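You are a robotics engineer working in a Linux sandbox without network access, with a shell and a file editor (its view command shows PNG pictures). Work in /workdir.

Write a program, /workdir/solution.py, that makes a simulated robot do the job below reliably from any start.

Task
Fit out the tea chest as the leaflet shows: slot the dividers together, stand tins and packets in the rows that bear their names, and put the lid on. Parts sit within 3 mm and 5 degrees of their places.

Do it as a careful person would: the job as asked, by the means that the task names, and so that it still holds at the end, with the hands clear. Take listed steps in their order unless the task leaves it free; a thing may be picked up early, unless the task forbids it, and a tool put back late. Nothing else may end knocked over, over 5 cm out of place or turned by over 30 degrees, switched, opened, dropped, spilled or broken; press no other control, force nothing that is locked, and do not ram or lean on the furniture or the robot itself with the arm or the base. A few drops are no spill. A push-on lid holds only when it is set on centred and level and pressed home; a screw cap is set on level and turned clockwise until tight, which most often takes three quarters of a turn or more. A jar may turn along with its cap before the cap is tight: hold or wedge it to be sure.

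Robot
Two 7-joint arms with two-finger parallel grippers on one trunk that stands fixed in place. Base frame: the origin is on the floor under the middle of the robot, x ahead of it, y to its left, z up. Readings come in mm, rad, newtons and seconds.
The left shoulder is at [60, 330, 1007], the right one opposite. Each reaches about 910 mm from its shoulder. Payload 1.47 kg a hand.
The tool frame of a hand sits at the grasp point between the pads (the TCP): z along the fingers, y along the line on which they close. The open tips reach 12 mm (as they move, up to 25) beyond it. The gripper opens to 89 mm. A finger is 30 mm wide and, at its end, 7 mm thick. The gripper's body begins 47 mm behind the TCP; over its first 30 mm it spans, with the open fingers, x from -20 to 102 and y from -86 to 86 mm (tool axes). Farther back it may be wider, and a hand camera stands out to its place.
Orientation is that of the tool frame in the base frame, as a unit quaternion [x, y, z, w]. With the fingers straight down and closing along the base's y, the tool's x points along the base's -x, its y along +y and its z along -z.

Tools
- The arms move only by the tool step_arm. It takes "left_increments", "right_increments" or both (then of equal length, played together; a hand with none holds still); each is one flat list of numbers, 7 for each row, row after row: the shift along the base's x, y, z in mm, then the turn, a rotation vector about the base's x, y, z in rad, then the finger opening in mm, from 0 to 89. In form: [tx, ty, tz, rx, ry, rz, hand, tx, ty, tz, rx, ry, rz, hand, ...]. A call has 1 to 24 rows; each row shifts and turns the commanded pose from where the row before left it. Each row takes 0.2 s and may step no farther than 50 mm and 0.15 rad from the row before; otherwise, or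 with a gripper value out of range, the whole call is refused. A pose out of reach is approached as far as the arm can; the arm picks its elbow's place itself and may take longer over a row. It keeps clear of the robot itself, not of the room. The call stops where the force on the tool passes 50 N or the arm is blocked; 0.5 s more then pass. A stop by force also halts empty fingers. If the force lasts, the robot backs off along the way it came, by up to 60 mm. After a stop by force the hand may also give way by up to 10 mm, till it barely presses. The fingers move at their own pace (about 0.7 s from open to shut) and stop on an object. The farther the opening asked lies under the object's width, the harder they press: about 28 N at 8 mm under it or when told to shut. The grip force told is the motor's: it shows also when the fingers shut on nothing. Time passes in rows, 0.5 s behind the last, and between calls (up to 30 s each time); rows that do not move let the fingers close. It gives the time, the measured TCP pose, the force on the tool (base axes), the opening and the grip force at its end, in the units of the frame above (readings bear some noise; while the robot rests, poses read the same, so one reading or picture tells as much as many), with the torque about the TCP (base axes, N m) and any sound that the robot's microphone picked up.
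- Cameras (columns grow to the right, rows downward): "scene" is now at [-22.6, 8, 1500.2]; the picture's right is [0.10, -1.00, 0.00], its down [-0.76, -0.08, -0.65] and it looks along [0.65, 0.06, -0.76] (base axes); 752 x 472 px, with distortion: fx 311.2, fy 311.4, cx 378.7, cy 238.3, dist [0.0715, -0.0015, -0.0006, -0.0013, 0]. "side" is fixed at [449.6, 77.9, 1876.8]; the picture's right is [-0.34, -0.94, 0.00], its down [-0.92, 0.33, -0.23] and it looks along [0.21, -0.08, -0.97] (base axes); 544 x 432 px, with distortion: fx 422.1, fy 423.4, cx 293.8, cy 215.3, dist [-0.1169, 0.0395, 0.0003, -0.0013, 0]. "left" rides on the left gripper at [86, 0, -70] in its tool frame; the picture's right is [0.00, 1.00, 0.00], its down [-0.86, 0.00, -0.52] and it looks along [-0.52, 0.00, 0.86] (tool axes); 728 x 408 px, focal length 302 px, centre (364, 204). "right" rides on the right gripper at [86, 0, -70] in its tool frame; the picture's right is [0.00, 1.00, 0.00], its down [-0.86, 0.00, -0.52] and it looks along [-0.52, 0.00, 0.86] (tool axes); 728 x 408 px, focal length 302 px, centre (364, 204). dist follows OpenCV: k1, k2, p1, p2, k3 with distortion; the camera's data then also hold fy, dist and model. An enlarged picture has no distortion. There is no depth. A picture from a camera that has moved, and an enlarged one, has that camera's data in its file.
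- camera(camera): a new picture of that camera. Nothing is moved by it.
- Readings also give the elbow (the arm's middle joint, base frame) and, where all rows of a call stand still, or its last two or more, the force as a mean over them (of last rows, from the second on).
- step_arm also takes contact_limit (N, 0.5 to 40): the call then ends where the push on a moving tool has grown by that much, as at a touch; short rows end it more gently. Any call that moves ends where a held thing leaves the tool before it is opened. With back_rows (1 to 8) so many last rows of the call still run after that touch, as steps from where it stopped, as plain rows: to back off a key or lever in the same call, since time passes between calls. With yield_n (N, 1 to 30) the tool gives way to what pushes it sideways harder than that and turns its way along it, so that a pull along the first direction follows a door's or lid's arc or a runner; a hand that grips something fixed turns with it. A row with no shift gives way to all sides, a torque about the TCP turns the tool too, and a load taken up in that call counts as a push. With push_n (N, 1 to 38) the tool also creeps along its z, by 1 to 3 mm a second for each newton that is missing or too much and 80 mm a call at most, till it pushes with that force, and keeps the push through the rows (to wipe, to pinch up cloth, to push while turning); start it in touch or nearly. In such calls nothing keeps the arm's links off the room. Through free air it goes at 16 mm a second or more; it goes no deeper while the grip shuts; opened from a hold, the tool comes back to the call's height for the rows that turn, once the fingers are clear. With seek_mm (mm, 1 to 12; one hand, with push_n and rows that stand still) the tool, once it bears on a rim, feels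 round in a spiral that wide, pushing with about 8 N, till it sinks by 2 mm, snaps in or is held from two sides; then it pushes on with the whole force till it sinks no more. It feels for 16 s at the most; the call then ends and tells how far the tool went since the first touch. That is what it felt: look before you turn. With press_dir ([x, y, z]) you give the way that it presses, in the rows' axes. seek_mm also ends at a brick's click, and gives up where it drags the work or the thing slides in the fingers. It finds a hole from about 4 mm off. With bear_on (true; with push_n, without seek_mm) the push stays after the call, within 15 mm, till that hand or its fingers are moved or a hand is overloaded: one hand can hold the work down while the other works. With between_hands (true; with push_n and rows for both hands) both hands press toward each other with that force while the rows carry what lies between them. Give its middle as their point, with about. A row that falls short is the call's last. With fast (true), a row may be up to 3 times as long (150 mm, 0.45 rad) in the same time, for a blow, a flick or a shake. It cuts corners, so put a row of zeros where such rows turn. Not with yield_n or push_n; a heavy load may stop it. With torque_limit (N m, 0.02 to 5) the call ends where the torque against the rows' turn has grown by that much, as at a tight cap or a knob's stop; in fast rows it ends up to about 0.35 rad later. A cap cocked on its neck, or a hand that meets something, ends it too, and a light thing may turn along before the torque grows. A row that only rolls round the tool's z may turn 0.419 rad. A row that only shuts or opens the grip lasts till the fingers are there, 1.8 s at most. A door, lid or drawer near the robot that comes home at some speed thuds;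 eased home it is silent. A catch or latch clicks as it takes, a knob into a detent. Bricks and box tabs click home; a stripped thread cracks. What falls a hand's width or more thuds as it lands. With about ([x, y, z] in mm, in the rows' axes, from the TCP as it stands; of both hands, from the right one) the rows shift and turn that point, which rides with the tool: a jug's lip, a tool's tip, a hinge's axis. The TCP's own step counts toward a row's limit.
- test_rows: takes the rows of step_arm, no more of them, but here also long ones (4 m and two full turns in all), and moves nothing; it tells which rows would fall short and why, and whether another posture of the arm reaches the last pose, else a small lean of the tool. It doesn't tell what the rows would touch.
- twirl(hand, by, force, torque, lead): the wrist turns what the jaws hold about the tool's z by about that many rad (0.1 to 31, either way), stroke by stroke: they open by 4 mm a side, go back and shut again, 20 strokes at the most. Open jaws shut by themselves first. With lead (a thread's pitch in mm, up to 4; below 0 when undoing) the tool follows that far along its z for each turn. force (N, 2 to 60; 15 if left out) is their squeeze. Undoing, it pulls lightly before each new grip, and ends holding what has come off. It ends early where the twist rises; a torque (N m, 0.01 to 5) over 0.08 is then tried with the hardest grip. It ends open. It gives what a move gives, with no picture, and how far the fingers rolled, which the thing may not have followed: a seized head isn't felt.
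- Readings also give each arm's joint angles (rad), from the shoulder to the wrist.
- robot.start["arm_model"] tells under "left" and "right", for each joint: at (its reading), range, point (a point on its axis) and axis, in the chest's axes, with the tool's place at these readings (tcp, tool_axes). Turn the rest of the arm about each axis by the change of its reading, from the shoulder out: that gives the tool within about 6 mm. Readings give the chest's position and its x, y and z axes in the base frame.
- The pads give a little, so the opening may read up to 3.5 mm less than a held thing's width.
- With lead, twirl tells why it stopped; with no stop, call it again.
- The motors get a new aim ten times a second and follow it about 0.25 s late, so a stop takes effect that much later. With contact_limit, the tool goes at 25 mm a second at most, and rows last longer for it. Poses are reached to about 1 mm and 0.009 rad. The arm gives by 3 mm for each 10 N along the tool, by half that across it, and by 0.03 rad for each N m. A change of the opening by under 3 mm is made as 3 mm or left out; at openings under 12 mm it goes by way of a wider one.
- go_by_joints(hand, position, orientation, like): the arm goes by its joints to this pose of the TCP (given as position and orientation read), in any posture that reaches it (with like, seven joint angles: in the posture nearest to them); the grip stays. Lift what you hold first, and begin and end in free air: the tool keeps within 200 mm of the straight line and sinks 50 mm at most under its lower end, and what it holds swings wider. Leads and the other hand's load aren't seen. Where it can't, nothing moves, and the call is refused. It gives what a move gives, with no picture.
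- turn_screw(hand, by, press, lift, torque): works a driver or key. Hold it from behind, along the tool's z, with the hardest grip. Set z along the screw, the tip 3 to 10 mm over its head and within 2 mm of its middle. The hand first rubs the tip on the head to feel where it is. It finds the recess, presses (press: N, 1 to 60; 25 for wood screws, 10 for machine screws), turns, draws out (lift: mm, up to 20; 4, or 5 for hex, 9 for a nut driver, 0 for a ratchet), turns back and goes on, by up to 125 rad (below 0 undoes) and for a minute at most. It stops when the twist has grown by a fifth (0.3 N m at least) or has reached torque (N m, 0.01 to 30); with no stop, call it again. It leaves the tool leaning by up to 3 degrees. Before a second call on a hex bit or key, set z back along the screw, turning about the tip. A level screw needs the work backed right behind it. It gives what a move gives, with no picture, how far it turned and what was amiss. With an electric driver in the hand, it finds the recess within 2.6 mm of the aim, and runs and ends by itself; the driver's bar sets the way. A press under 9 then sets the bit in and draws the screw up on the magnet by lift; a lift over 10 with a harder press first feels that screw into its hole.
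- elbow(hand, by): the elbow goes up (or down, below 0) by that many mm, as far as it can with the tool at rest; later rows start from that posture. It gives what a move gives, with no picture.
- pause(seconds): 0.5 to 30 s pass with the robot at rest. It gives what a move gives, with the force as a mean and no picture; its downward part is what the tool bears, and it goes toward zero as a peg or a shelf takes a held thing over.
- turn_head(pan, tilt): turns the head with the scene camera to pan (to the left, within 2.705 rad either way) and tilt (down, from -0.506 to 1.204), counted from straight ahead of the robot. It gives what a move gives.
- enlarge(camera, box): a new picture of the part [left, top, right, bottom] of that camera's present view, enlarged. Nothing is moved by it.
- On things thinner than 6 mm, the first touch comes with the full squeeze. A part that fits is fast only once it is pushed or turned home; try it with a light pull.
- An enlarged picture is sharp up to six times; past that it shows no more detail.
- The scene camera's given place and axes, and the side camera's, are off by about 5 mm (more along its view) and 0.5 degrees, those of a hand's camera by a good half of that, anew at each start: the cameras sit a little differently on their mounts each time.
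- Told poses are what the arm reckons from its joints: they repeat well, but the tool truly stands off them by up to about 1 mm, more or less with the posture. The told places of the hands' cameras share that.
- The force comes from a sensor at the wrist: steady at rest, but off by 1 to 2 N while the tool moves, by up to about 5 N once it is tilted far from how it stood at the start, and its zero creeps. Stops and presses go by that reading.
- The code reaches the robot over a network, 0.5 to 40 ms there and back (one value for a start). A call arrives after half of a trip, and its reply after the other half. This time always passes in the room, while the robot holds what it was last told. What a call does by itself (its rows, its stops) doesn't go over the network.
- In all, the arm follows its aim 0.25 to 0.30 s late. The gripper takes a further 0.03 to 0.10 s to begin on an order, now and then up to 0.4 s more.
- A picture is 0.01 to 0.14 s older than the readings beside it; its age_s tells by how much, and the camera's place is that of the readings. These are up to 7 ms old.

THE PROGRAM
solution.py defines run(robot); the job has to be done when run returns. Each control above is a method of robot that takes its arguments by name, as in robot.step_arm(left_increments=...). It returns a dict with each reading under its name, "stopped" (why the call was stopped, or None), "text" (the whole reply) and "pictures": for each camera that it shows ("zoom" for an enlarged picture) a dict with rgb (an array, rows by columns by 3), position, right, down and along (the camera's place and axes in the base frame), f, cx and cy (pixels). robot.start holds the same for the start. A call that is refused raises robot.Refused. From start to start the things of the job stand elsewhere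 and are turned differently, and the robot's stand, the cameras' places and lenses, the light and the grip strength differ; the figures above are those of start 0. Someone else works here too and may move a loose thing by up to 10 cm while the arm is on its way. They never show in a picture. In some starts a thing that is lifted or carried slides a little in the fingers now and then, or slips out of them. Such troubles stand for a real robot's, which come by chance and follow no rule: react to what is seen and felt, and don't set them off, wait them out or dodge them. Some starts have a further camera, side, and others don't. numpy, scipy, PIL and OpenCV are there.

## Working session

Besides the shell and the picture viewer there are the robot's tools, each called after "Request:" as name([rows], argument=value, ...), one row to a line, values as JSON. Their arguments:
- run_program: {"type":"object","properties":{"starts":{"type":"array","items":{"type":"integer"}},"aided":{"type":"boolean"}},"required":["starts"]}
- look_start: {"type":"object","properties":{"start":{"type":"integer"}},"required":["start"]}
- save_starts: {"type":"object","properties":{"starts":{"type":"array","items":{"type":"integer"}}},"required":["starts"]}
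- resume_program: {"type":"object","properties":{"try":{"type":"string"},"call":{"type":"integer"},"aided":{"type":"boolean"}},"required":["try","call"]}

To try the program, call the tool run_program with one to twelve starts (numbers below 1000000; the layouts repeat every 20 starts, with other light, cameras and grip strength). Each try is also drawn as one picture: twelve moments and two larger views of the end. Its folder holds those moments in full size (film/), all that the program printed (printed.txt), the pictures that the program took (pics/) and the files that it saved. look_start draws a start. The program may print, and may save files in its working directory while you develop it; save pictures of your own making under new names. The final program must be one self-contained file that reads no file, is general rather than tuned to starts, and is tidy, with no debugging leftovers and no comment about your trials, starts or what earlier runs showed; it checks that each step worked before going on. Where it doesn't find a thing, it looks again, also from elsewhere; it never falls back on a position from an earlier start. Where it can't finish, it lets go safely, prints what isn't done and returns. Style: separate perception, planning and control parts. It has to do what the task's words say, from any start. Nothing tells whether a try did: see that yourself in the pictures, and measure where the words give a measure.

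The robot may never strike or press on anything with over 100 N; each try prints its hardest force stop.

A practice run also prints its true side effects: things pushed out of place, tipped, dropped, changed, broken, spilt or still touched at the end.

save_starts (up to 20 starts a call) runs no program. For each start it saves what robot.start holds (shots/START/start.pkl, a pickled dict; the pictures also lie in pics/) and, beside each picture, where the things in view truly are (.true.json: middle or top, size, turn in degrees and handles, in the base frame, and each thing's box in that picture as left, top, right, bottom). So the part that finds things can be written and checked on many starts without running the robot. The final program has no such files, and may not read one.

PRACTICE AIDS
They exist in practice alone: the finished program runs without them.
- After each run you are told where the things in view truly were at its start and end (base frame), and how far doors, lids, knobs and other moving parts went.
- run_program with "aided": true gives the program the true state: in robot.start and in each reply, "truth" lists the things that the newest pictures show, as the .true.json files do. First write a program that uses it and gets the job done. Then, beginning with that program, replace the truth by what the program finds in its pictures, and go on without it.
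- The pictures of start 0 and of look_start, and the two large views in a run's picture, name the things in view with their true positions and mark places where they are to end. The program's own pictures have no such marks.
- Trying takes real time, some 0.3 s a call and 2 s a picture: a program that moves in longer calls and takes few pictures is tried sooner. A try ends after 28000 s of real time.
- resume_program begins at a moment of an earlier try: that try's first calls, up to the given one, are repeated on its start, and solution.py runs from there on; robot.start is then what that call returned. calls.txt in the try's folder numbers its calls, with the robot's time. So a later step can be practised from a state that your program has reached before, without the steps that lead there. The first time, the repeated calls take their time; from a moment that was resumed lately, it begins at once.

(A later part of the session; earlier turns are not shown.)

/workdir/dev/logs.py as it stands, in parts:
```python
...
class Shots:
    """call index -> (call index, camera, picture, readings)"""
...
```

Request:
run_program(starts=[117,118,119,120], aided=true)

```text
start 117: the program ran to its end; ended at 460 s after 208 calls; force stops 0; side effects: none; picture: runs/016_start117/film.png
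truly, at the start (base frame, mm): milk tin middle [769.0, -160.0, 752.0], turned -90.0 degrees; milk tin middle [684.0, -312.0, 752.0], turned -90.0 degrees; milk tin middle [599.0, -160.0, 752.0], turned -90.0 degrees; cocoa tin middle [769.0, -236.0, 754.0], turned -90.0 degrees; cocoa tin middle [684.0, -388.0, 754.0], turned -90.0 degrees; cocoa tin middle [599.0, -236.0, 754.0], turned -90.0 degrees; tea packet middle [769.0, -312.0, 753.0], turned -90.0 degrees; tea packet middle [684.0, -160.0, 753.0], turned -90.0 degrees; tea packet middle [599.0, -312.0, 753.0], turned -90.0 degrees; sugar packet middle [769.0, -388.0, 753.0], turned -90.0 degrees; sugar packet middle [684.0, -236.0, 753.0], turned -90.0 degrees; sugar packet middle [599.0, -388.0, 753.0], turned -90.0 degrees; long divider middle [819.0, 40.0, 742.0], turned -90.0 degrees; long divider middle [859.0, 40.0, 742.0], turned -90.0 degrees; short divider middle [558.0, 345.0, 742.0], turned -90.0 degrees; short divider middle [594.0, 345.0, 742.0], turned -90.0 degrees
truly, at the end (base frame, mm): milk tin middle [769.0, -160.0, 752.0], turned -90.0 degrees; milk tin middle [684.0, -312.0, 752.0], turned -90.0 degrees; milk tin middle [599.0, -160.0, 752.0], turned -90.0 degrees; cocoa tin middle [769.0, -236.0, 754.0], turned -90.0 degrees; cocoa tin middle [684.0, -388.0, 754.0], turned -90.0 degrees; cocoa tin middle [599.0, -236.0, 754.0], turned -90.0 degrees; tea packet middle [769.0, -312.0, 753.0], turned -90.0 degrees; tea packet middle [684.0, -160.0, 753.0], turned -90.0 degrees; tea packet middle [599.0, -312.0, 753.0], turned -90.0 degrees; sugar packet middle [769.0, -388.0, 753.0], turned -90.0 degrees; sugar packet middle [684.0, -236.0, 753.0], turned -90.0 degrees; sugar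 packet middle [599.0, -388.0, 753.0], turned -90.0 degrees; long divider middle [688.0, 19.0, 766.0], turned -54.0 degrees; long divider middle [636.0, 40.0, 750.0], turned -90.0 degrees; short divider middle [558.0, 345.0, 742.0], turned -90.0 degrees; short divider middle [594.0, 345.0, 742.0], turned -90.0 degrees
Looking again: dropped on purpose.
Looking again: no long divider is at hand.
Looking again: the fingers met something at the long divider.
Looking again: the fingers met something at the long divider.
Looking again: dropped on purpose.
Looking again: dropped on purpose.
Not in place: long divider, short divider, short divider, short divider, lid.
calls 209 pics 67 cpu 861 sim 459.9

start 118: the program ran to its end; ended at 652 s after 373 calls; force stops 0; side effects: none; picture: runs/016_start118/film.png
truly, at the start (base frame, mm): milk tin middle [769.0, -160.0, 752.0], turned -90.0 degrees; milk tin middle [684.0, -312.0, 752.0], turned -90.0 degrees; milk tin middle [599.0, -160.0, 752.0], turned -90.0 degrees; cocoa tin middle [769.0, -236.0, 754.0], turned -90.0 degrees; cocoa tin middle [684.0, -388.0, 754.0], turned -90.0 degrees; cocoa tin middle [599.0, -236.0, 754.0], turned -90.0 degrees; tea packet middle [769.0, -312.0, 753.0], turned -90.0 degrees; tea packet middle [684.0, -160.0, 753.0], turned -90.0 degrees; tea packet middle [599.0, -312.0, 753.0], turned -90.0 degrees; sugar packet middle [769.0, -388.0, 753.0], turned -90.0 degrees; sugar packet middle [684.0, -236.0, 753.0], turned -90.0 degrees; sugar packet middle [599.0, -388.0, 753.0], turned -90.0 degrees; long divider middle [819.0, 40.0, 742.0], turned -90.0 degrees; long divider middle [859.0, 40.0, 742.0], turned -90.0 degrees; short divider middle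 [558.0, 345.0, 742.0], turned -90.0 degrees; short divider middle [594.0, 345.0, 742.0], turned -90.0 degrees
truly, at the end (base frame, mm): milk tin middle [769.0, -160.0, 752.0], turned -90.0 degrees; milk tin middle [684.0, -312.0, 752.0], turned -90.0 degrees; milk tin middle [599.0, -160.0, 752.0], turned -90.0 degrees; cocoa tin middle [769.0, -236.0, 754.0], turned -90.0 degrees; cocoa tin middle [684.0, -388.0, 754.0], turned -90.0 degrees; cocoa tin middle [599.0, -236.0, 754.0], turned -90.0 degrees; tea packet middle [769.0, -312.0, 753.0], turned -90.0 degrees; tea packet middle [684.0, -160.0, 753.0], turned -90.0 degrees; tea packet middle [599.0, -312.0, 753.0], turned -90.0 degrees; sugar packet middle [769.0, -388.0, 753.0], turned -90.0 degrees; sugar packet middle [684.0, -236.0, 753.0], turned -90.0 degrees; sugar packet middle [599.0, -388.0, 753.0], turned -90.0 degrees; long divider middle [636.0, 40.0, 750.0], turned -90.0 degrees; long divider middle [702.0, 40.0, 750.0], turned -90.0 degrees; short divider middle [670.0, 106.0, 750.0], turned -180.0 degrees; short divider middle [589.0, 229.0, 753.0], turned -70.0 degrees
Looking again: dropped on purpose.
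Looking again: dropped on purpose.
Looking again: dropped on purpose.
Looking again: no short divider is at hand.
Looking again: no short divider is at hand.
Looking again: no short divider is at hand.
Looking again: no short divider is at hand.
Looking again: no short divider is at hand.
Not in place: short divider, lid.
calls 374 pics 104 cpu 782 sim 651.4

start 119: the program ran to its end; ended at 580 s after 381 calls; force stops 0; side effects: none; picture: runs/016_start119/film.png
truly, at the start (base frame, mm): milk tin middle [769.0, -160.0, 752.0], turned -90.0 degrees; milk tin middle [684.0, -312.0, 752.0], turned -90.0 degrees; milk tin middle [599.0, -160.0, 752.0], turned -90.0 degrees; cocoa tin middle [769.0, -236.0, 754.0], turned -90.0 degrees; cocoa tin middle [684.0, -388.0, 754.0], turned -90.0 degrees; cocoa tin middle [599.0, -236.0, 754.0], turned -90.0 degrees; tea packet middle [769.0, -312.0, 753.0], turned -90.0 degrees; tea packet middle [684.0, -160.0, 753.0], turned -90.0 degrees; tea packet middle [599.0, -312.0, 753.0], turned -90.0 degrees; sugar packet middle [769.0, -388.0, 753.0], turned -90.0 degrees; sugar packet middle [684.0, -236.0, 753.0], turned -90.0 degrees; sugar packet middle [599.0, -388.0, 753.0], turned -90.0 degrees; long divider middle [819.0, 40.0, 742.0], turned -90.0 degrees; long divider middle [859.0, 40.0, 742.0], turned -90.0 degrees; short divider middle [558.0, 345.0, 742.0], turned -90.0 degrees; short divider middle [594.0, 345.0, 742.0], turned -90.0 degrees
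truly, at the end (base frame, mm): milk tin middle [769.0, -160.0, 752.0], turned -90.0 degrees; milk tin middle [684.0, -312.0, 752.0], turned -90.0 degrees; milk tin middle [599.0, -160.0, 752.0], turned -90.0 degrees; cocoa tin middle [769.0, -236.0, 754.0], turned -90.0 degrees; cocoa tin middle [684.0, -388.0, 754.0], turned -90.0 degrees; cocoa tin middle [599.0, -236.0, 754.0], turned -90.0 degrees; tea packet middle [769.0, -312.0, 753.0], turned -90.0 degrees; tea packet middle [684.0, -160.0, 753.0], turned -90.0 degrees; tea packet middle [599.0, -312.0, 753.0], turned -90.0 degrees; sugar packet middle [769.0, -388.0, 753.0], turned -90.0 degrees; sugar packet middle [684.0, -236.0, 753.0], turned -90.0 degrees; sugar packet middle [599.0, -388.0, 753.0], turned -90.0 degrees; long divider middle [632.0, 40.0, 750.0], turned -91.0 degrees; long divider middle [698.0, 39.0, 750.0], turned 89.0 degrees; short divider middle [666.0, 39.0, 750.0], turned 180.0 degrees; short divider middle [665.0, -27.0, 750.0], turned 179.0 degrees
Looking again: dropped on purpose.
Looking again: dropped on purpose.
Looking again: no lid is at hand.
Looking again: no lid is at hand.
Looking again: no lid is at hand.
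Looking again: no lid is at hand.
Not in place: lid.
calls 382 pics 96 cpu 450 sim 578.7

start 120: the program ran to its end; ended at 229 s after 98 calls; force stops 0; side effects: none; picture: runs/016_start120/film.png
truly, at the start (base frame, mm): milk tin middle [769.0, -160.0, 752.0], turned -90.0 degrees; milk tin middle [684.0, -312.0, 752.0], turned -90.0 degrees; milk tin middle [599.0, -160.0, 752.0], turned -90.0 degrees; cocoa tin middle [769.0, -236.0, 754.0], turned -90.0 degrees; cocoa tin middle [684.0, -388.0, 754.0], turned -90.0 degrees; cocoa tin middle [599.0, -236.0, 754.0], turned -90.0 degrees; tea packet middle [769.0, -312.0, 753.0], turned -90.0 degrees; tea packet middle [684.0, -160.0, 753.0], turned -90.0 degrees; tea packet middle [599.0, -312.0, 753.0], turned -90.0 degrees; sugar packet middle [769.0, -388.0, 753.0], turned -90.0 degrees; sugar packet middle [684.0, -236.0, 753.0], turned -90.0 degrees; sugar packet middle [599.0, -388.0, 753.0], turned -90.0 degrees; long divider middle [819.0, 40.0, 742.0], turned -90.0 degrees; long divider middle [859.0, 40.0, 742.0], turned -90.0 degrees; short divider middle [558.0, 345.0, 742.0], turned -90.0 degrees; short divider middle [594.0, 345.0, 742.0], turned -90.0 degrees
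truly, at the end (base frame, mm): milk tin middle [769.0, -160.0, 752.0], turned -90.0 degrees; milk tin middle [684.0, -312.0, 752.0], turned -90.0 degrees; milk tin middle [599.0, -160.0, 752.0], turned -90.0 degrees; cocoa tin middle [769.0, -236.0, 754.0], turned -90.0 degrees; cocoa tin middle [684.0, -388.0, 754.0], turned -90.0 degrees; cocoa tin middle [599.0, -236.0, 754.0], turned -90.0 degrees; tea packet middle [769.0, -312.0, 753.0], turned -90.0 degrees; tea packet middle [684.0, -160.0, 753.0], turned -90.0 degrees; tea packet middle [599.0, -312.0, 753.0], turned -90.0 degrees; sugar packet middle [769.0, -388.0, 753.0], turned -90.0 degrees; sugar packet middle [684.0, -236.0, 753.0], turned -90.0 degrees; sugar packet middle [599.0, -388.0, 753.0], turned -90.0 degrees; long divider middle [795.0, 44.0, 734.0], turned -90.0 degrees; long divider middle [842.0, 40.0, 737.0], turned -90.0 degrees; short divider middle [558.0, 345.0, 742.0], turned -90.0 degrees; short divider middle [594.0, 345.0, 742.0], turned -90.0 degrees
Looking again: dropped on purpose.
Looking again: dropped on purpose.
Looking again: no long divider is at hand.
Looking again: no long divider is at hand.
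Looking again: no long divider is at hand.
Not in place: long divider, long divider, short divider, short divider, short divider, lid.
calls 99 pics 36 cpu 402 sim 190.8
```

```bash
cd /workdir; for r in 016_start117 016_start118 016_start119 016_start120; do echo == $r; ./ev $r 4; done
```

```text
== 016_start117
[41] DROPPED long divider row 7 of 10 [658 46 820]
[60] SURVEYED missing ['long divider']
[60] PLAN long divider [859 40 742] yaw -90 up [0 0] left cost 35 w 6 op 22 toolz [51 -25 -81] -> place [636 39 750 ] yaw -89 up [0 0]
[106] FILLED long divider misfit 0.28
[106] TROUBLE no long divider is at hand
[125] FOUND long divider [711 39 764] yaw 85 up [-73 4] Z 0.27 | [0 0 0] yaw -94 tilt 75
[125] PLAN long divider [711 39 764] yaw 85 up [-73 4] Z 0.27 left cost 22 w 28 op 38 toolz [0 -2 -100 ] -> rescue [599 39 863] yaw 180 up [0 -45]
[129] TROUBLE the fingers met something at the long divider
[146] FOUND long divider [711 40 764] yaw -94 up [-72 4] Z 0.29 | [-0 0 0] yaw -94 tilt 74
[146] PLAN long divider [711 40 764] yaw -94 up [-72 4] Z 0.29 left cost 37 w 28 op 38 toolz [-1 -2 -100 ] -> rescue [599 39 863 ] yaw 0 up [0 -45]
[150] TROUBLE the fingers met something at the long divider
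[167] FOUND long divider [711 40 764] yaw 85 up [-71 4] Z 0.30 | [-0 0 0] yaw -94 tilt 73
[167] PLAN long divider [711 40 764] yaw 85 up [-71 4] Z 0.30 left cost 39 w 28 op 44 toolz [-3 -16 -98] -> rescue [599 39 863 ] yaw 180 up [0 -45]
[178] DROPPED long divider row 4 of 16 [653 112 822]
[195] FOUND long divider [704 25 752] yaw -80 up [-80 -8] Z 0.05 | [0 0 0] yaw -81 tilt 88
[195] PLAN long divider [704 25 752] yaw -80 up [-80 -8] Z 0.05 left cost 9 w 28 op 44 toolz [-3 -11 -99] -> rescue [599 39 863 ] yaw 0 up [0 -45]
[206] DROPPED long divider row 6 of 15 [609 86 837]
== 016_start118
[137] DROPPED short divider row 7 of 21 [616 217 834]
[156] FOUND short divider [589 282 740 ] yaw 75 up [-75 14] Z 0.01 | [0 -0 1 ] yaw -104 tilt 90
[156] PLAN short divider [558 345 741] yaw -90 up [0 0] left cost 7 w 6 op 22 toolz [0 25 -96] -> place [668 -26 749] yaw 179 up [0 0]
[167] DROPPED short divider row 5 of 22 [577 270 834]
[186] FOUND short divider [564 317 747] yaw -97 up [-0 3] | [-1 -0 0] yaw -97 tilt 4
[186] PLAN short divider [564 317 747] yaw -97 up [-0 3] left cost 6 w 6 op 22 toolz [3 19 -98 ] -> place [668 105 749] yaw 179 up [0 -0]
[231] FILLED short divider misfit 0.34
[231] PLAN short divider [589 282 740 ] yaw 75 up [-75 14] Z 0.01 left cost 1 w 28 op 44 toolz [1 11 -99] -> rescue [599 39 862] yaw 180 up [0 -45]
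[242] DROPPED short divider row 7 of 18 [615 141 825]
[261] SURVEYED missing ['short divider']
[261] PLAN short divider [630 345 741] yaw -90 up [0 0] left cost 17 w 6 op 14 toolz [16 25 -95] -> place [668 -26 749] yaw 179 up [0 0]
[309] FILLED short divider misfit 0.27
[309] TROUBLE no short divider is at hand
[328] SURVEYED missing ['short divider']
[328] TROUBLE no short divider is at hand
[343] SURVEYED missing ['short divider']
[343] TROUBLE no short divider is at hand
[358] SURVEYED missing ['short divider']
[358] TROUBLE no short divider is at hand
[373] SURVEYED missing ['short divider']
[373] TROUBLE no short divider is at hand
== 016_start119
[88] DROPPED long divider row 7 of 9 [703 46 825]
[107] FOUND long divider [740 34 755] yaw 100 up [-72 -11] Z -0.22 | [0 0 -0] yaw -79 tilt 104
[107] PLAN long divider [740 34 755] yaw 100 up [-72 -11] Z -0.22 right cost -5 w 28 op 44 toolz [23 -5 -96] -> rescue [598 39 862] yaw 0 up [0 45]
[162] FILLED long divider misfit 0.34
[162] PLAN short divider [595 345 742 ] yaw -90 up [0 0] left cost 7 w 6 op 22 toolz [0 25 -96] -> place [663 -27 749] yaw 178 up [0 0]
[210] FILLED short divider misfit 0.31
[317] DROPPED lid row 6 of 17 [727 239 863]
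[336] SURVEYED missing ['lid']
[336] TROUBLE no lid is at hand
[351] SURVEYED missing ['lid']
[351] TROUBLE no lid is at hand
[366] SURVEYED missing ['lid']
[366] TROUBLE no lid is at hand
[381] SURVEYED missing ['lid']
[381] TROUBLE no lid is at hand
== 016_start120
[41] DROPPED long divider row 5 of 10 [709 46 821]
[60] FOUND long divider [794 44 734 ] yaw 90 up [-76 -0] Z 0.23 | [1 -0 0 ] yaw -90 tilt 77
[60] PLAN long divider [859 40 742] yaw -89 up [0 0] left cost 35 w 6 op 22 toolz [51 -25 -81] -> place [635 40 749] yaw -89 up [-0 0]
[73] DROPPED long divider row 4 of 12 [775 43 817]
[92] FOUND long divider [841 40 737] yaw -89 up [67 0] Z 0.39 | [0 -0 -0] yaw -90 tilt 60
[92] TROUBLE no long divider is at hand
[95] TROUBLE no long divider is at hand
[98] TROUBLE no long divider is at hand
```

View /workdir/runs/016_start119/film.png

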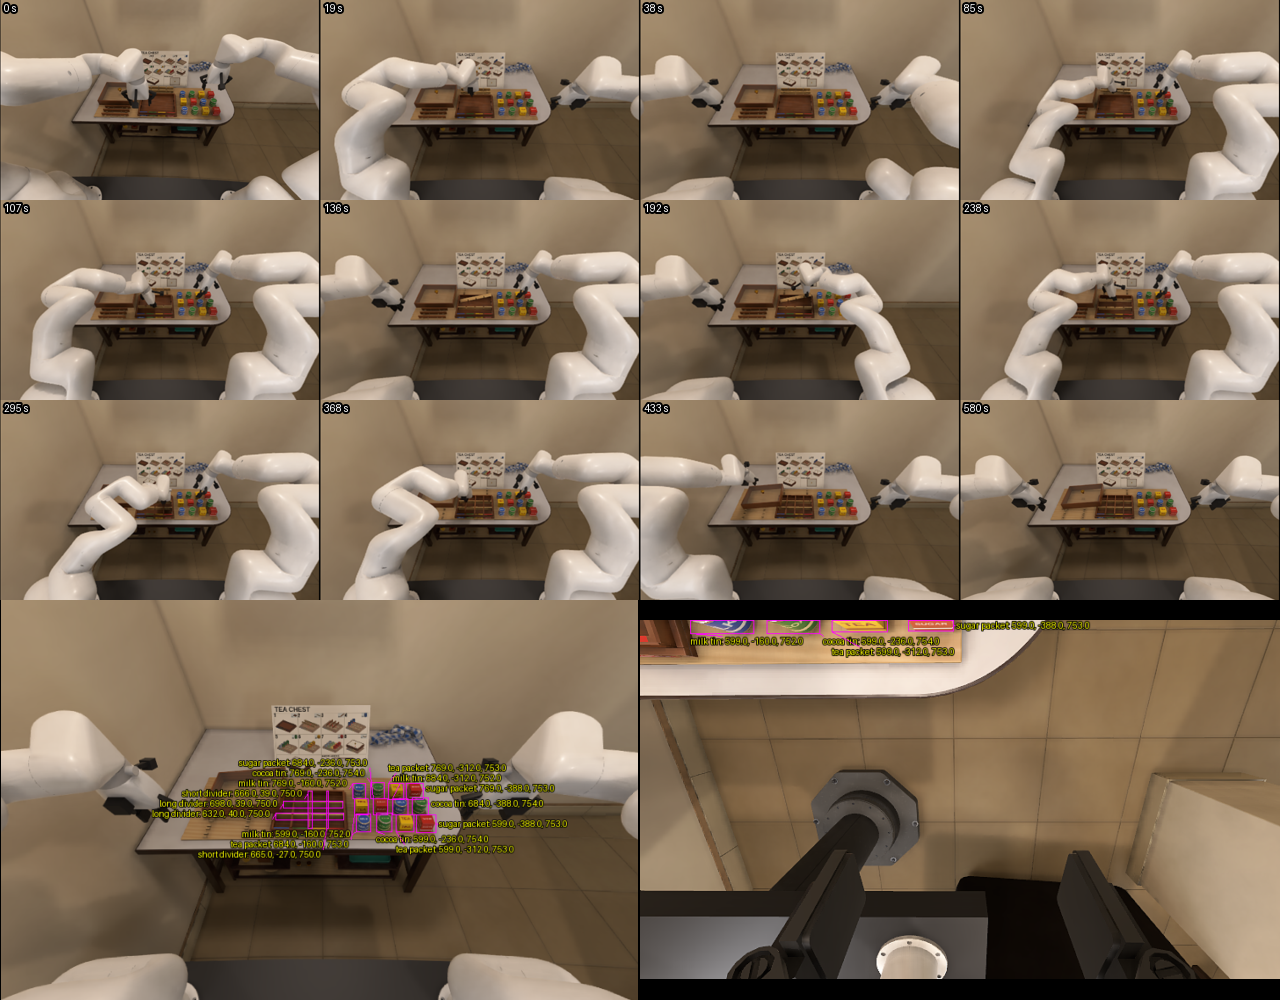

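```bash
cd /workdir; cat dev/t1.py; cat dev/t15.py; cat dev/logs.py; cat dev/ed.py; cat rs
```

```text
import sys,time; sys.path.insert(0,'/workdir/dev')
from logs import *
import glob
exec(''.join(open(f).read() for f in sorted(glob.glob('/workdir/src/*.py'))))
np.set_printoptions(precision=2,suppress=True,linewidth=170)
def tool(st,h): return Pose(st[h+'_position'],Rotation.from_quat(st[h+'_orientation']).as_matrix())
def mkview(s,mounts):
    i,c,p,st=s
    return View(p,mounts[c],sum((arm_solids(h,tool(st,h),st[h+'_opening'],np.array(st[h+'_elbow'])) for h in SIDES),[]))
def overlay(v,things,allthings=None,scale=1,robot=False):
    im=cv2.resize(v.rgb,None,fx=scale,fy=scale,interpolation=cv2.INTER_CUBIC)
    if robot:
        m=np.isfinite(v.depth_map([]))[:v.size[1],:v.size[0]]; m=cv2.resize(m.astype(np.uint8),None,fx=scale,fy=scale)>0; im[m]=im[m]//2+np.uint8([0,0,100])
    for t in things:
        r=edge_residuals(v,t,allthings or things,1.0)
        if r is None: continue
        for u,w in zip(v.project(r[0]),r[3]): cv2.circle(im,tuple(((u*scale-.5)*16).astype(int)),12,(0,255,0) if w>0 else (255,0,255),-1,cv2.LINE_AA,4)
    return im
def pp(p): return f'{p.p} r {turn_of(p.R)/DEG}'
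SHAPES={s.name:s for s in (CHEST,HOLDER,*KIT)}
def restore(state):
    mounts={'scene':Mount(6,.6),'left':Mount(3,.35),'right':Mount(3,.35)}
    for k,g in state.get('gains',{}).items(): mounts[k].gains=np.float32(g)
    for k in mounts: mounts[k].value=state['mounts'][k]
    things=[]
    for n,p,R,h,*rest in state['things']:
        things.append(Thing(SHAPES[n],Pose(p,R))); things[-1].held=h; things[-1].seated=bool(rest and rest[0])
    W=World(things[0]); W.things=things; W.table=state.get('table',W.table); W.rows=GOODS; W.homes=[Thing(SHAPES[n],Pose(p,R)) for n,p,R in state.get('homes',[])]
    return W,mounts
exec(open('/workdir/dev/t1.py').read())
ims=[]
for a in sys.argv[2:]:
    run,c=a.split(':'); S=Shots(run); ims.append(S[int(c)][2]['rgb'])
sheet(ims,int(sys.argv[1]))
import pickle,cv2,numpy as np,glob
def folder(run): return sorted(glob.glob(f'/workdir/runs/{run}*'),key=len)[0]
def load(run): return pickle.load(open(folder(run)+'/log.pkl','rb'))
class Shots:
    """call index -> (call index, camera, picture, readings)"""
    def __init__(s,run):
        s.log=load(run); s.at={}; st={}
        files=sorted((f for f in glob.glob(folder(run)+'/pics/*.png') if '/000_' not in f),key=lambda f:int(f.split('/')[-1].split('_')[0]))
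        files=files[max(0,len(files)-sum(l[0] in('camera','enlarge') for l in s.log)):]
        for i,(n,kw,r) in enumerate(s.log):
            if isinstance(r,str): continue
            st.update({k:v for k,v in r.items() if k!='pictures'})
            if n in('camera','enlarge'):
                p=r['pictures']; k=len(s.at); s.at[i]=(kw['camera'],p.get('zoom') or p[kw['camera']],dict(st),files[k] if k<len(files) else None)
    def __getitem__(s,i):
        c,p,st,f=s.at[i]; return i,c,dict(p,rgb=cv2.imread(f)[:,:,::-1].copy()),st
def sheet(ims,cols,name='v/a.png',w=None):
    h0,w0=ims[0].shape[:2]
    if w: h0,w0=int(h0*w/w0),w
    ims=[cv2.resize(i,(w0,h0),interpolation=cv2.INTER_AREA) for i in ims]
    while len(ims)%cols: ims.append(ims[0]*0)
    cv2.imwrite('/workdir/'+name,np.vstack([np.hstack(ims[i:i+cols]) for i in range(0,len(ims),cols)])[:,:,::-1])
def sub(path, old, new, count=1):
    p='/workdir/src/'+path; import glob; p=glob.glob(p+'*')[0]; s=open(p).read()
    assert s.count(old)>=1, ('missing', old[:70]); assert count!=1 or s.count(old)==1, ('many', old[:70])
    open(p,'w').write(s.replace(old,new))
def cut(path, start, end, new):
    import glob; p=glob.glob('/workdir/src/'+path+'*')[0]; s=open(p).read()
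    a=s.index(start); b=s.index(end,a) if end else len(s); open(p,'w').write(s[:a]+new+s[b:])
#!/usr/bin/env python3
# rs RUN CALL [python run after restoring]: build solution.py so that it goes on from that call's world state
import sys,os; sys.path.insert(0,'/workdir/dev')
from logs import *
os.system('/workdir/mk'); log=load(sys.argv[1]); c=int(sys.argv[2]); rd={}; st=None
for n,k,r in log[:c+1]:
    if isinstance(r,str): continue
    st=r.get('state',st); rd.update({k:(v.tolist() if hasattr(v,'tolist') else v) for k,v in r.items() if k.startswith(('left_','right_'))})
st=dict(things=[(t[0],t[1].tolist(),t[2].tolist(),t[3],len(t)>4 and t[4]) for t in st['things']],mounts={k:v.tolist() for k,v in st['mounts'].items()},table=float(st['table']),gains=st.get('gains',{}),homes=st.get('homes',[]))
s=open('/workdir/solution.py').read().replace('_RESUME = None',f'_RESUME = {(st,rd)!r}\n_THEN = {(sys.argv[3] if len(sys.argv)>3 else "")!r}')
open('/workdir/solution.py','w').write(s)
```

```bash
cd /workdir; python3 - <<'E'
exec(open('dev/t1.py').read())
for r in ('016_start119','016_start118','016_start117'):
    S=Shots(r); print(r,[(i,c) for i,(c,*_) in S.at.items() if (r[-3:]=='119' and 317<i<352) or (r[-3:]=='118' and 309<i<330) or (r[-3:]=='117' and 41<i<61)])
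E
```

```text
016_start119 [(322, 'scene'), (323, 'scene'), (324, 'scene'), (326, 'left'), (328, 'left'), (331, 'right'), (333, 'right'), (335, 'scene'), (336, 'scene'), (337, 'scene'), (338, 'scene'), (339, 'scene'), (341, 'left'), (343, 'left'), (346, 'right'), (348, 'right'), (350, 'scene'), (351, 'scene')]
016_start118 [(314, 'scene'), (315, 'scene'), (316, 'scene'), (318, 'left'), (320, 'left'), (323, 'right'), (325, 'right'), (327, 'scene'), (328, 'scene'), (329, 'scene')]
016_start117 [(46, 'scene'), (47, 'scene'), (48, 'scene'), (50, 'left'), (52, 'left'), (55, 'right'), (57, 'right'), (59, 'scene'), (60, 'scene')]
```

```bash
cd /workdir; python3 dev/t15.py 2 016_start119:323 016_start119:326 016_start118:315 016_start118:318 016_start117:46 016_start117:52
```

```text
(no output)
```

View /workdir/v/a.png

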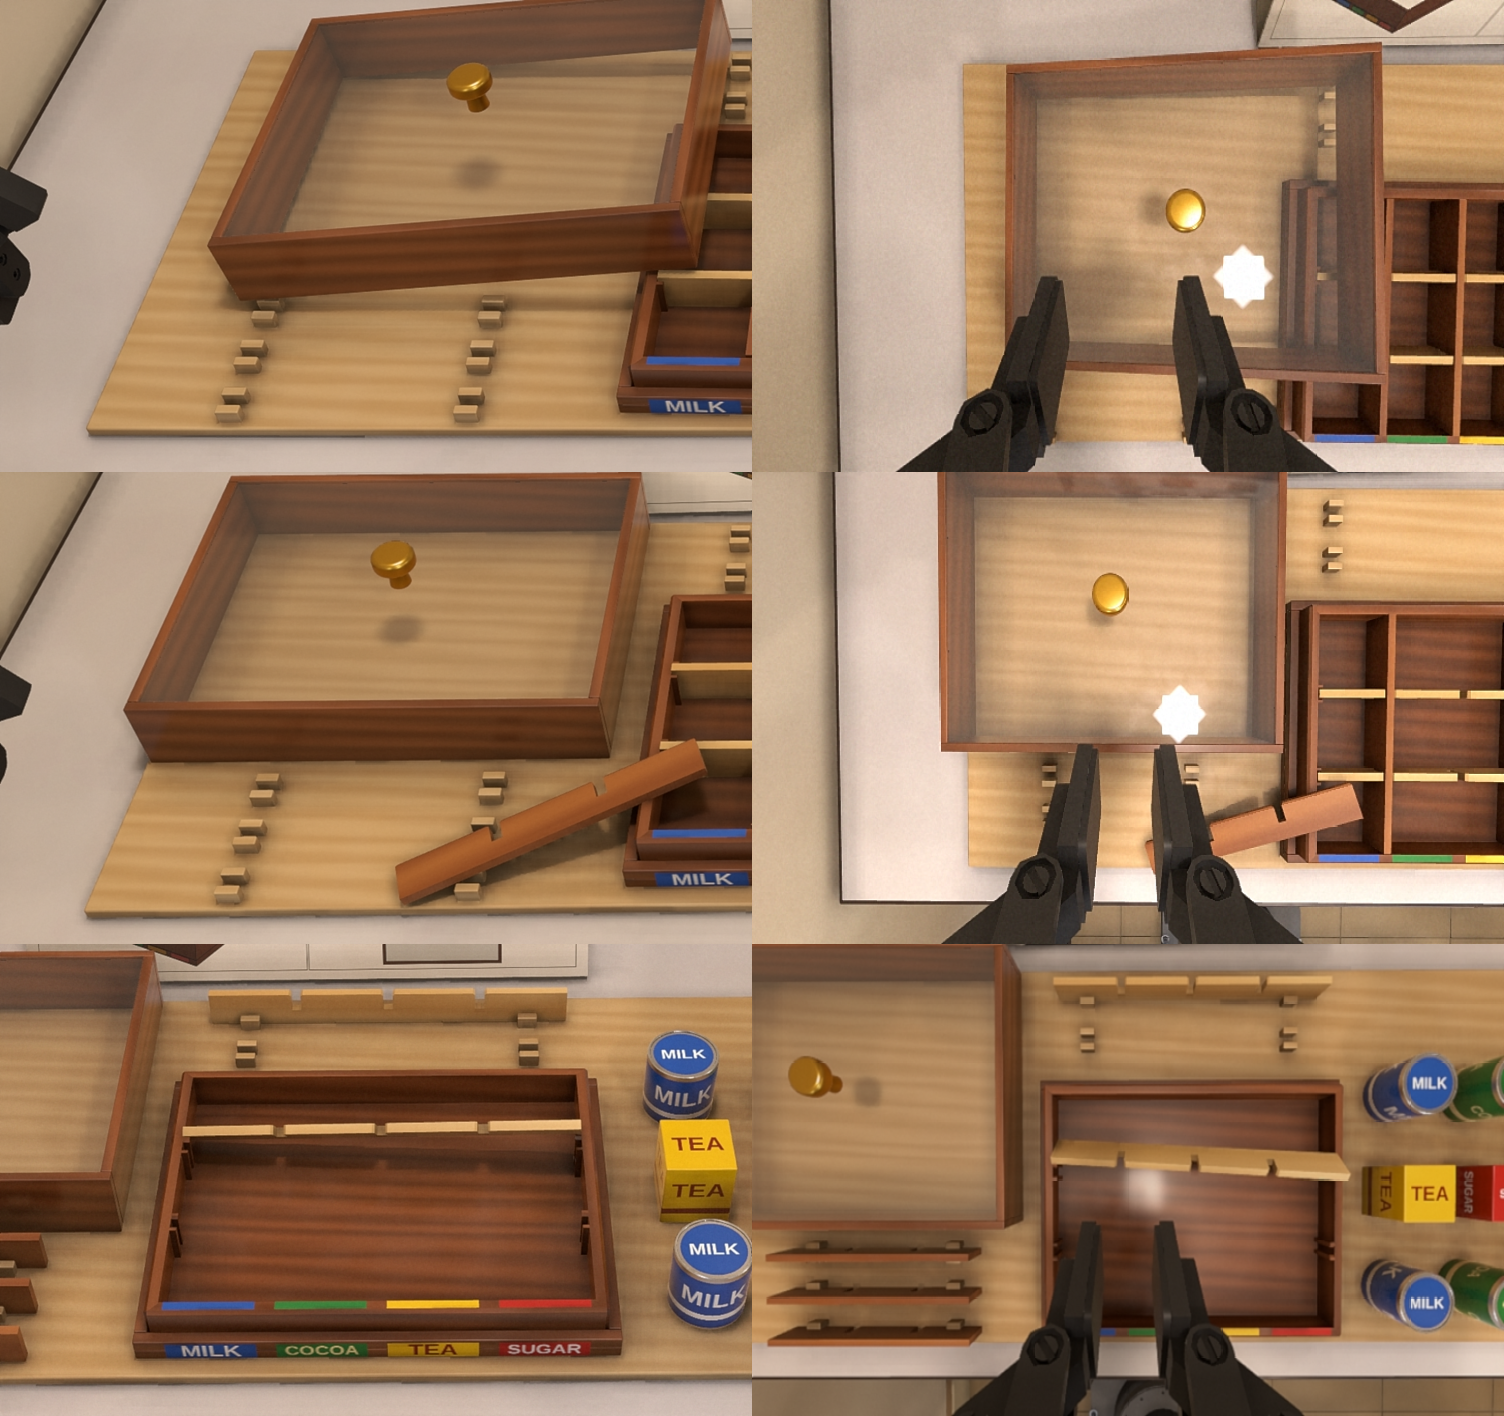

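```bash
cd /workdir; cp -r src src_bak2; cat dev/slips.py; python3 dev/slips.py 0 2>/dev/null | tail -30; ./nt 016_start117 125 131; ./nt 016_start117 146 151
```

```text
import sys; sys.path.insert(0,'/workdir/dev')
from logs import *
import re
np.set_printoptions(precision=0,suppress=True,linewidth=200)
for f in sorted(glob.glob('/workdir/runs/'+sys.argv[1]+'*')):
    run=f.split('/')[-1]; log=load(run)
    for l in open(f+'/notes.txt'):
        if 'TROUBLE' not in l: continue
        c=int(l[1:l.index(']')]); print(run,l.strip())
        n,kw,r=log[c]
        if 'slipped' in l:
            side=[k for k in kw if 'incr' in k][0].split('_')[0]
            p0=[x[2][side+'_position'] for x in log[:c] if not isinstance(x[2],str) and side+'_position' in x[2]][-1]
            print('    from',np.array(p0),'went',np.array(r[side+'_position'])-p0,'of',np.reshape(kw[side+'_increments'],(-1,7)).sum(0)[:3],r['stopped'],[x for x in r['text'].split('\n') if 'sound' in x or 'hear' in x])
        T=lambda rng:[x[2]['truth'] for x in rng if not isinstance(x[2],str) and x[2].get('truth')]
        a=[t for ts in T(log[max(0,c-40):c]) for t in ts]; b=T(log[c:c+10])
        for t in (b[-1] if b else []):
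            if a and min([np.linalg.norm(np.array(t['centre'])-u['centre']) for u in T(log[20:c-1])[-1]+T(log[:30])[-1] if u['name']==t['name']]+[999])>3 and not(abs(t['centre'][1]-40)<130 and t['tilt']==0 and 745<t['centre'][2]<763 and abs(t['centre'][0]-669)<70): print('    now',t['name'],t['centre'],'yaw',t['yaw'],'tilt',t['tilt'])
[125] track long d n9 0.66 [636.1 39.8 749.9] yaw 90.0 up [1.1 0. ] d [0.8 -1.7 7.8] [1.1 0. 0.3] | [-0.1 0.2 0.1] yaw -90.0 tilt 0
[125] track long d n9 0.16 [708.3 -263.1 742.1] yaw 91.8 up [0. 0.] d [-0.3 -0.2 0. ] [-0. 0. 0.6] | no truth near
[125] track long d n9 0.36 [741.5 -684.2 742.1] yaw 90.3 up [0. -0.] d [-0.1 -0.8 0. ] [0. 0. -0.2] | no truth near
[125] track long d n9 0.28 [722. 41.6 744.7] yaw 85.5 up [1.1 -0.3] d [-0. 0.8 2.6] [1.2 -0.2 -0.2] | [-11. -1.6 20.3] yaw -94.0 tilt 75
[125] track long d n9 0.27 [542.3 -614.7 742.1] yaw -89.7 up [0. -0.] d [-0.2 -3.1 0. ] [0. 0. -0.1] | no truth near
[125] track long d n9 0.46 [635.7 21.9 749.8] yaw 90.0 up [2.6 0. ] d [0.4 -1.4 7.7] [2.6 0. 0.3] | [0.3 18.1 0.2] yaw -90.0 tilt 0
[125] track long d n9 0.21 [506.6 -566.8 742.1] yaw 0.2 up [0. -0.] d [-0.8 -0.4 0. ] [0. 0. 0.2] | no truth near
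[125] track long d n9 0.80 [711. 39.9 764.5] yaw 85.7 up [-73.8 4.4] Z 0.27 d [0.6 -0.4 0.1] [15.6 -0.3 1.2] | [0. 0.1 0.5] yaw -94.0 tilt 75
[125] track long d n9 0.68 [711.2 39.9 764.3] yaw -94.3 up [73.6 -4.5] Z -0.27 d [-0.3 -0.2 -0.6] [-15.8 -0.2 -1.2] | [-0.2 0.1 0.7] yaw -94.0 tilt 75
[125] track long d n9 0.66 [636.2 39.8 749.9] yaw -90.0 up [0.7 0. ] d [-0.3 -1.1 -3.1] [-0.7 -0. -0.1] | [-0.2 0.2 0.1] yaw -90.0 tilt 0
[125] track long d n9 0.56 [513.8 -258.1 785.9] yaw 89.8 up [-89.8 0.2] Z -0.00 d [0. 0.2 1.8] [-0. -0.2 0.2] | no truth near
[125] track long d n9 0.53 [529.2 -269.3 764.2] yaw 89.5 up [-88.9 0.5] Z 0.02 d [-0.9 -0.1 2.2] [0.9 0.1 0.7] | no truth near
[125] track long d n9 0.51 [635.6 39.7 749.9] yaw -89.9 up [-3. -0.1] Z -1.00 d [0.4 1.6 3.2] [-3. 0.1 -0. ] | [0.4 0.3 0.1] yaw -90.0 tilt 0
[125] track long d n9 0.42 [703.5 40.6 775. ] yaw 86.6 up [2. -0.3] Z -1.00 d [-1.2 0.6 0.1] [-2. -0.2 0.3] | [7.5 -0.6 -10. ] yaw -94.0 tilt 75
[125] FOUND long divider [711. 39.9 764.5] yaw 85.7 up [-73.8 4.4] Z 0.27 | [0. 0.1 0.5] yaw -94.0 tilt 75
[125] SURVEYED missing [] cpu 379
[125] PLAN long divider [711. 39.9 764.5] yaw 85.7 up [-73.8 4.4] Z 0.27 left cost 22 w 28.0 op 38 toolz [0.6 -2. -100. ] -> rescue [599.3 39.9 863.1] yaw 180.0 up [0. -45.] cpu 389
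[126] l t256 n15 [285.5 -269. -193.7] -> [715.8 151.3 807.3] F [0. 0.4 0.3] op 38.0 
[127] track chest n1 0.73 [669.5 39.7 727.7] yaw 0.1 up [0. 0.] d [0.2 -0.1 -0.4] [-0. -0. 0.] 
[127] track long d n1 0.59 [711.2 39.7 764.3] yaw 85.6 up [-74.1 4.5] Z 0.26 d [-0.1 -0.2 0.1] [-0.3 0.1 -0.2] | [-0.2 0.3 0.7] yaw -94.0 tilt 75
[127] approach True
[128] l t257 n1 [0.5 -1. -1.5] -> [716.6 150.5 805.4] F [0.1 0.2 0.6] op 38.0 
[129] l t259 n6 [-0. -0.6 -27.9] -> [718. 149.3 786.7] F [0.6 -0.2 1.8] op 38.0 TOUCH 
[129] TROUBLE the fingers met something at the long divider
[130] l t262 n5 [-43.4 11.9 121.4] -> [672.8 160.5 906.3] F [0. 0.2 0.2] op 38.0 
[131] SURVEY
[146] track long d n9 0.77 [636.4 40. 749.9] yaw 90.1 up [-0.4 -0. ] d [-1.1 0.1 7.8] [-0.4 -0. -0. ] | [-0.4 0. 0.1] yaw -90.0 tilt 0
[146] track long d n9 0.66 [636.8 26. 750. ] yaw 90.1 up [-1.9 -0. ] d [-0. -0.4 7.9] [-1.9 -0. 0.3] | [-0.8 14. 0. ] yaw -90.0 tilt 0
[146] track long d n9 0.65 [636.8 55.4 750. ] yaw 90.1 up [-2. 0.] d [0.1 -0.2 7.9] [-2. 0. 0.3] | [-0.8 -15.4 0. ] yaw -90.0 tilt 0
[146] track long d n9 0.19 [772. 45.2 745.7] yaw 90.1 up [-6.4 -0. ] d [0. 2.3 3.7] [-6.4 -0. -0.5] | no truth near
[146] track long d n9 0.60 [636.8 11.5 750. ] yaw 90.1 up [-1.9 0. ] d [-0.1 -0.3 7.9] [-1.9 0. -0. ] | [-0.8 28.5 0. ] yaw -90.0 tilt 0
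[146] track long d n9 0.60 [636.8 73. 750. ] yaw 90.1 up [-2. 0.] d [0.1 -0.1 7.9] [-2. 0. 0.3] | [-0.8 -33. 0. ] yaw -90.0 tilt 0
[146] track long d n9 0.50 [663. 331.8 742.1] yaw -89.8 up [-0. -0.] d [-0.4 -20.6 -0. ] [0. -0. -0.1] | no truth near
[146] track long d n9 0.78 [636.6 39.9 750. ] yaw -89.9 up [-1. -0.] d [0.1 0.3 -3.1] [1. 0. 0.1] | [-0.6 0.1 0. ] yaw -90.0 tilt 0
[146] track long d n9 0.68 [711.2 40. 764.3] yaw -94.3 up [-72.6 4.4] Z 0.29 d [-1. 0.2 0.1] [-16.8 -0.1 1.2] | [-0.2 0. 0.7] yaw -94.0 tilt 74
[146] track long d n9 0.65 [711.2 40. 764.3] yaw -94.3 up [72.5 -4.4] Z -0.29 d [-0.9 -0.2 -0.1] [-16.9 0.1 -1.2] | [-0.2 0. 0.7] yaw -94.0 tilt 74
[146] track long d n9 0.72 [636.8 39.9 750. ] yaw -89.9 up [2. 0.] Z -1.00 d [0.1 -0.6 3.1] [2. -0. -0.1] | [-0.8 0.1 -0. ] yaw -90.0 tilt 0
[146] track long d n9 0.18 [663.1 369.6 752.9] yaw -89.5 up [-5.1 -3.3] d [1.5 -0.4 -0.2] [5.1 3.3 0.3] | no truth near
[146] track long d n9 0.78 [636.7 39.9 750. ] yaw 90.1 up [-1.8 -0. ] d [-12.1 -0.2 7.9] [-1.8 -0. 0.1] | [-0.7 0.1 0. ] yaw -90.0 tilt 0
[146] track long d n9 0.77 [636.5 39.9 749.9] yaw 90.1 up [-0.5 0. ] d [10.6 0.1 7.9] [-0.5 0. -0. ] | [-0.5 0.1 0.1] yaw -90.0 tilt 0
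[146] FOUND long divider [711.2 40. 764.3] yaw -94.3 up [-72.6 4.4] Z 0.29 | [-0.2 0. 0.7] yaw -94.0 tilt 74
[146] SURVEYED missing [] cpu 561
[146] PLAN long divider [711.2 40. 764.3] yaw -94.3 up [-72.6 4.4] Z 0.29 left cost 37 w 28.0 op 38 toolz [-1.5 -2. -100. ] -> rescue [599.3 39.9 863. ] yaw 0.0 up [0. -45.] cpu 561
[147] l t316 n15 [286.6 -268.7 -193.1] -> [716. 150.4 806. ] F [0.1 0. 0.1] op 38.0 
[148] track chest n1 0.73 [669.3 39.9 727.5] yaw 0.1 up [0. 0.] d [0. 0. -0.6] [-0. -0. 0.] 
[148] track long d n1 0.70 [711.3 39.8 764.4] yaw -94.0 up [-73.4 4.1] Z 0.28 d [0.2 0.6 0.1] [0.8 0.3 -0.1] | [-0.3 0.2 0.6] yaw -94.0 tilt 74
[148] approach True
[149] l t317 n1 [0.2 0. -0.1] -> [716.8 150.6 806.3] F [0. -0.1 0.4] op 38.0 
[150] l t319 n6 [-0.7 -0.6 -28.9] -> [716.3 149.6 786.5] F [-0.2 0.3 1.4] op 38.0 TOUCH 
[150] TROUBLE the fingers met something at the long divider
[151] l t322 n5 [-43.4 11.9 121.6] -> [673. 162.2 907.6] F [0. -0.1 0. ] op 38.0 
```

```bash
cd /workdir; ls runs | tr '\n' ' '; for p in 008 009 010 011 012 013 014 015; do python3 dev/slips.py $p 2>/dev/null | grep -A1 slipped | grep -v '^--' | cut -c1-170; done
```

```text
002_start0 003_start0 004_start0 005_start1 005_start2 005_start3 005_start4 006_start21 007_start100 008_start100 008_start101 009_start100 009_start101 010_start100 011_start100 012_start1 012_start102 012_start103 012_start104 012_start105 012_start106 012_start107 012_start2 012_start3 012_start4 013_start105 013_start108 013_start109 013_start110 014_start111 014_start112 014_start113 015_start111 015_start114 015_start115 015_start116 016_start117 016_start118 016_start119 016_start120 012_start107 [319] TROUBLE the cocoa tin slipped out of the fingers
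    from [ 599. -236.  783.] went [ 5. 26. 44.] of [ 71. 308.  45.] stopped in row 5 (right hand): the held thing left the tool; the commanded pose is now the measured on
012_start107 [414] TROUBLE the sugar packet slipped out of the fingers
    from [ 599. -388.  783.] went [ 25. 120.  42.] of [ 70. 329.  45.] stopped in row 9 (right hand): the held thing left the tool; the commanded pose is now the measured
012_start2 [404] TROUBLE the sugar packet slipped out of the fingers
    from [ 769. -389.  784.] went [-4.  8. 68.] of [-165.  329.   46.] stopped in row 5 (right hand): the held thing left the tool; the commanded pose is now the measured
012_start3 [385] TROUBLE the sugar packet slipped out of the fingers
    from [ 684. -235.  784.] went [ 9. 25. 44.] of [ 51. 177.  46.] stopped in row 5 (right hand): the held thing left the tool; the commanded pose is now the measured on
013_start108 [327] TROUBLE the milk tin slipped out of the fingers
    from [ 684. -314.  783.] went [-10.  54.  60.] of [-80. 452.  60.] stopped in row 7 (right hand): the held thing left the tool; the commanded pose is now the measured
013_start109 [131] TROUBLE the short divider slipped out of the fingers
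    from [594. 333. 783.] went [ 14. -73.  36.] of [  69. -359.   38.] stopped in row 7 (left hand): the held thing left the tool; the commanded pose is now the measured 
013_start110 [172] TROUBLE the short divider slipped out of the fingers
    from [557. 340. 783.] went [ 10. -30.  52.] of [ 106. -300.   38.] stopped in row 6 (left hand): the held thing left the tool; the commanded pose is now the measured 
014_start112 [376] TROUBLE the cocoa tin slipped out of the fingers
    from [670.  87. 804.] went [ -91. -248.   -7.] of [ -91. -247.   -8.] stopped in row 17 (left hand): the held thing left the tool; the commanded pose is now the measu
014_start112 [485] TROUBLE the cocoa tin slipped out of the fingers
    from [ 600. -161.  783.] went [-1. 28. 45.] of [  4. 234.  46.] stopped in row 5 (right hand): the held thing left the tool; the commanded pose is now the measured on
014_start113 [557] TROUBLE the lid slipped out of the fingers
    from [763. 352. 809.] went [ -6. -18.  73.] of [ -98. -312.   72.] stopped in row 5 (left hand): the held thing left the tool; the commanded pose is now the measured 
015_start116 [427] TROUBLE the tea packet slipped out of the fingers
    from [ 683. -159.  785.] went [21. 64. 45.] of [ 52. 168.  46.] stopped in row 7 (right hand): the held thing left the tool; the commanded pose is now the measured on
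```

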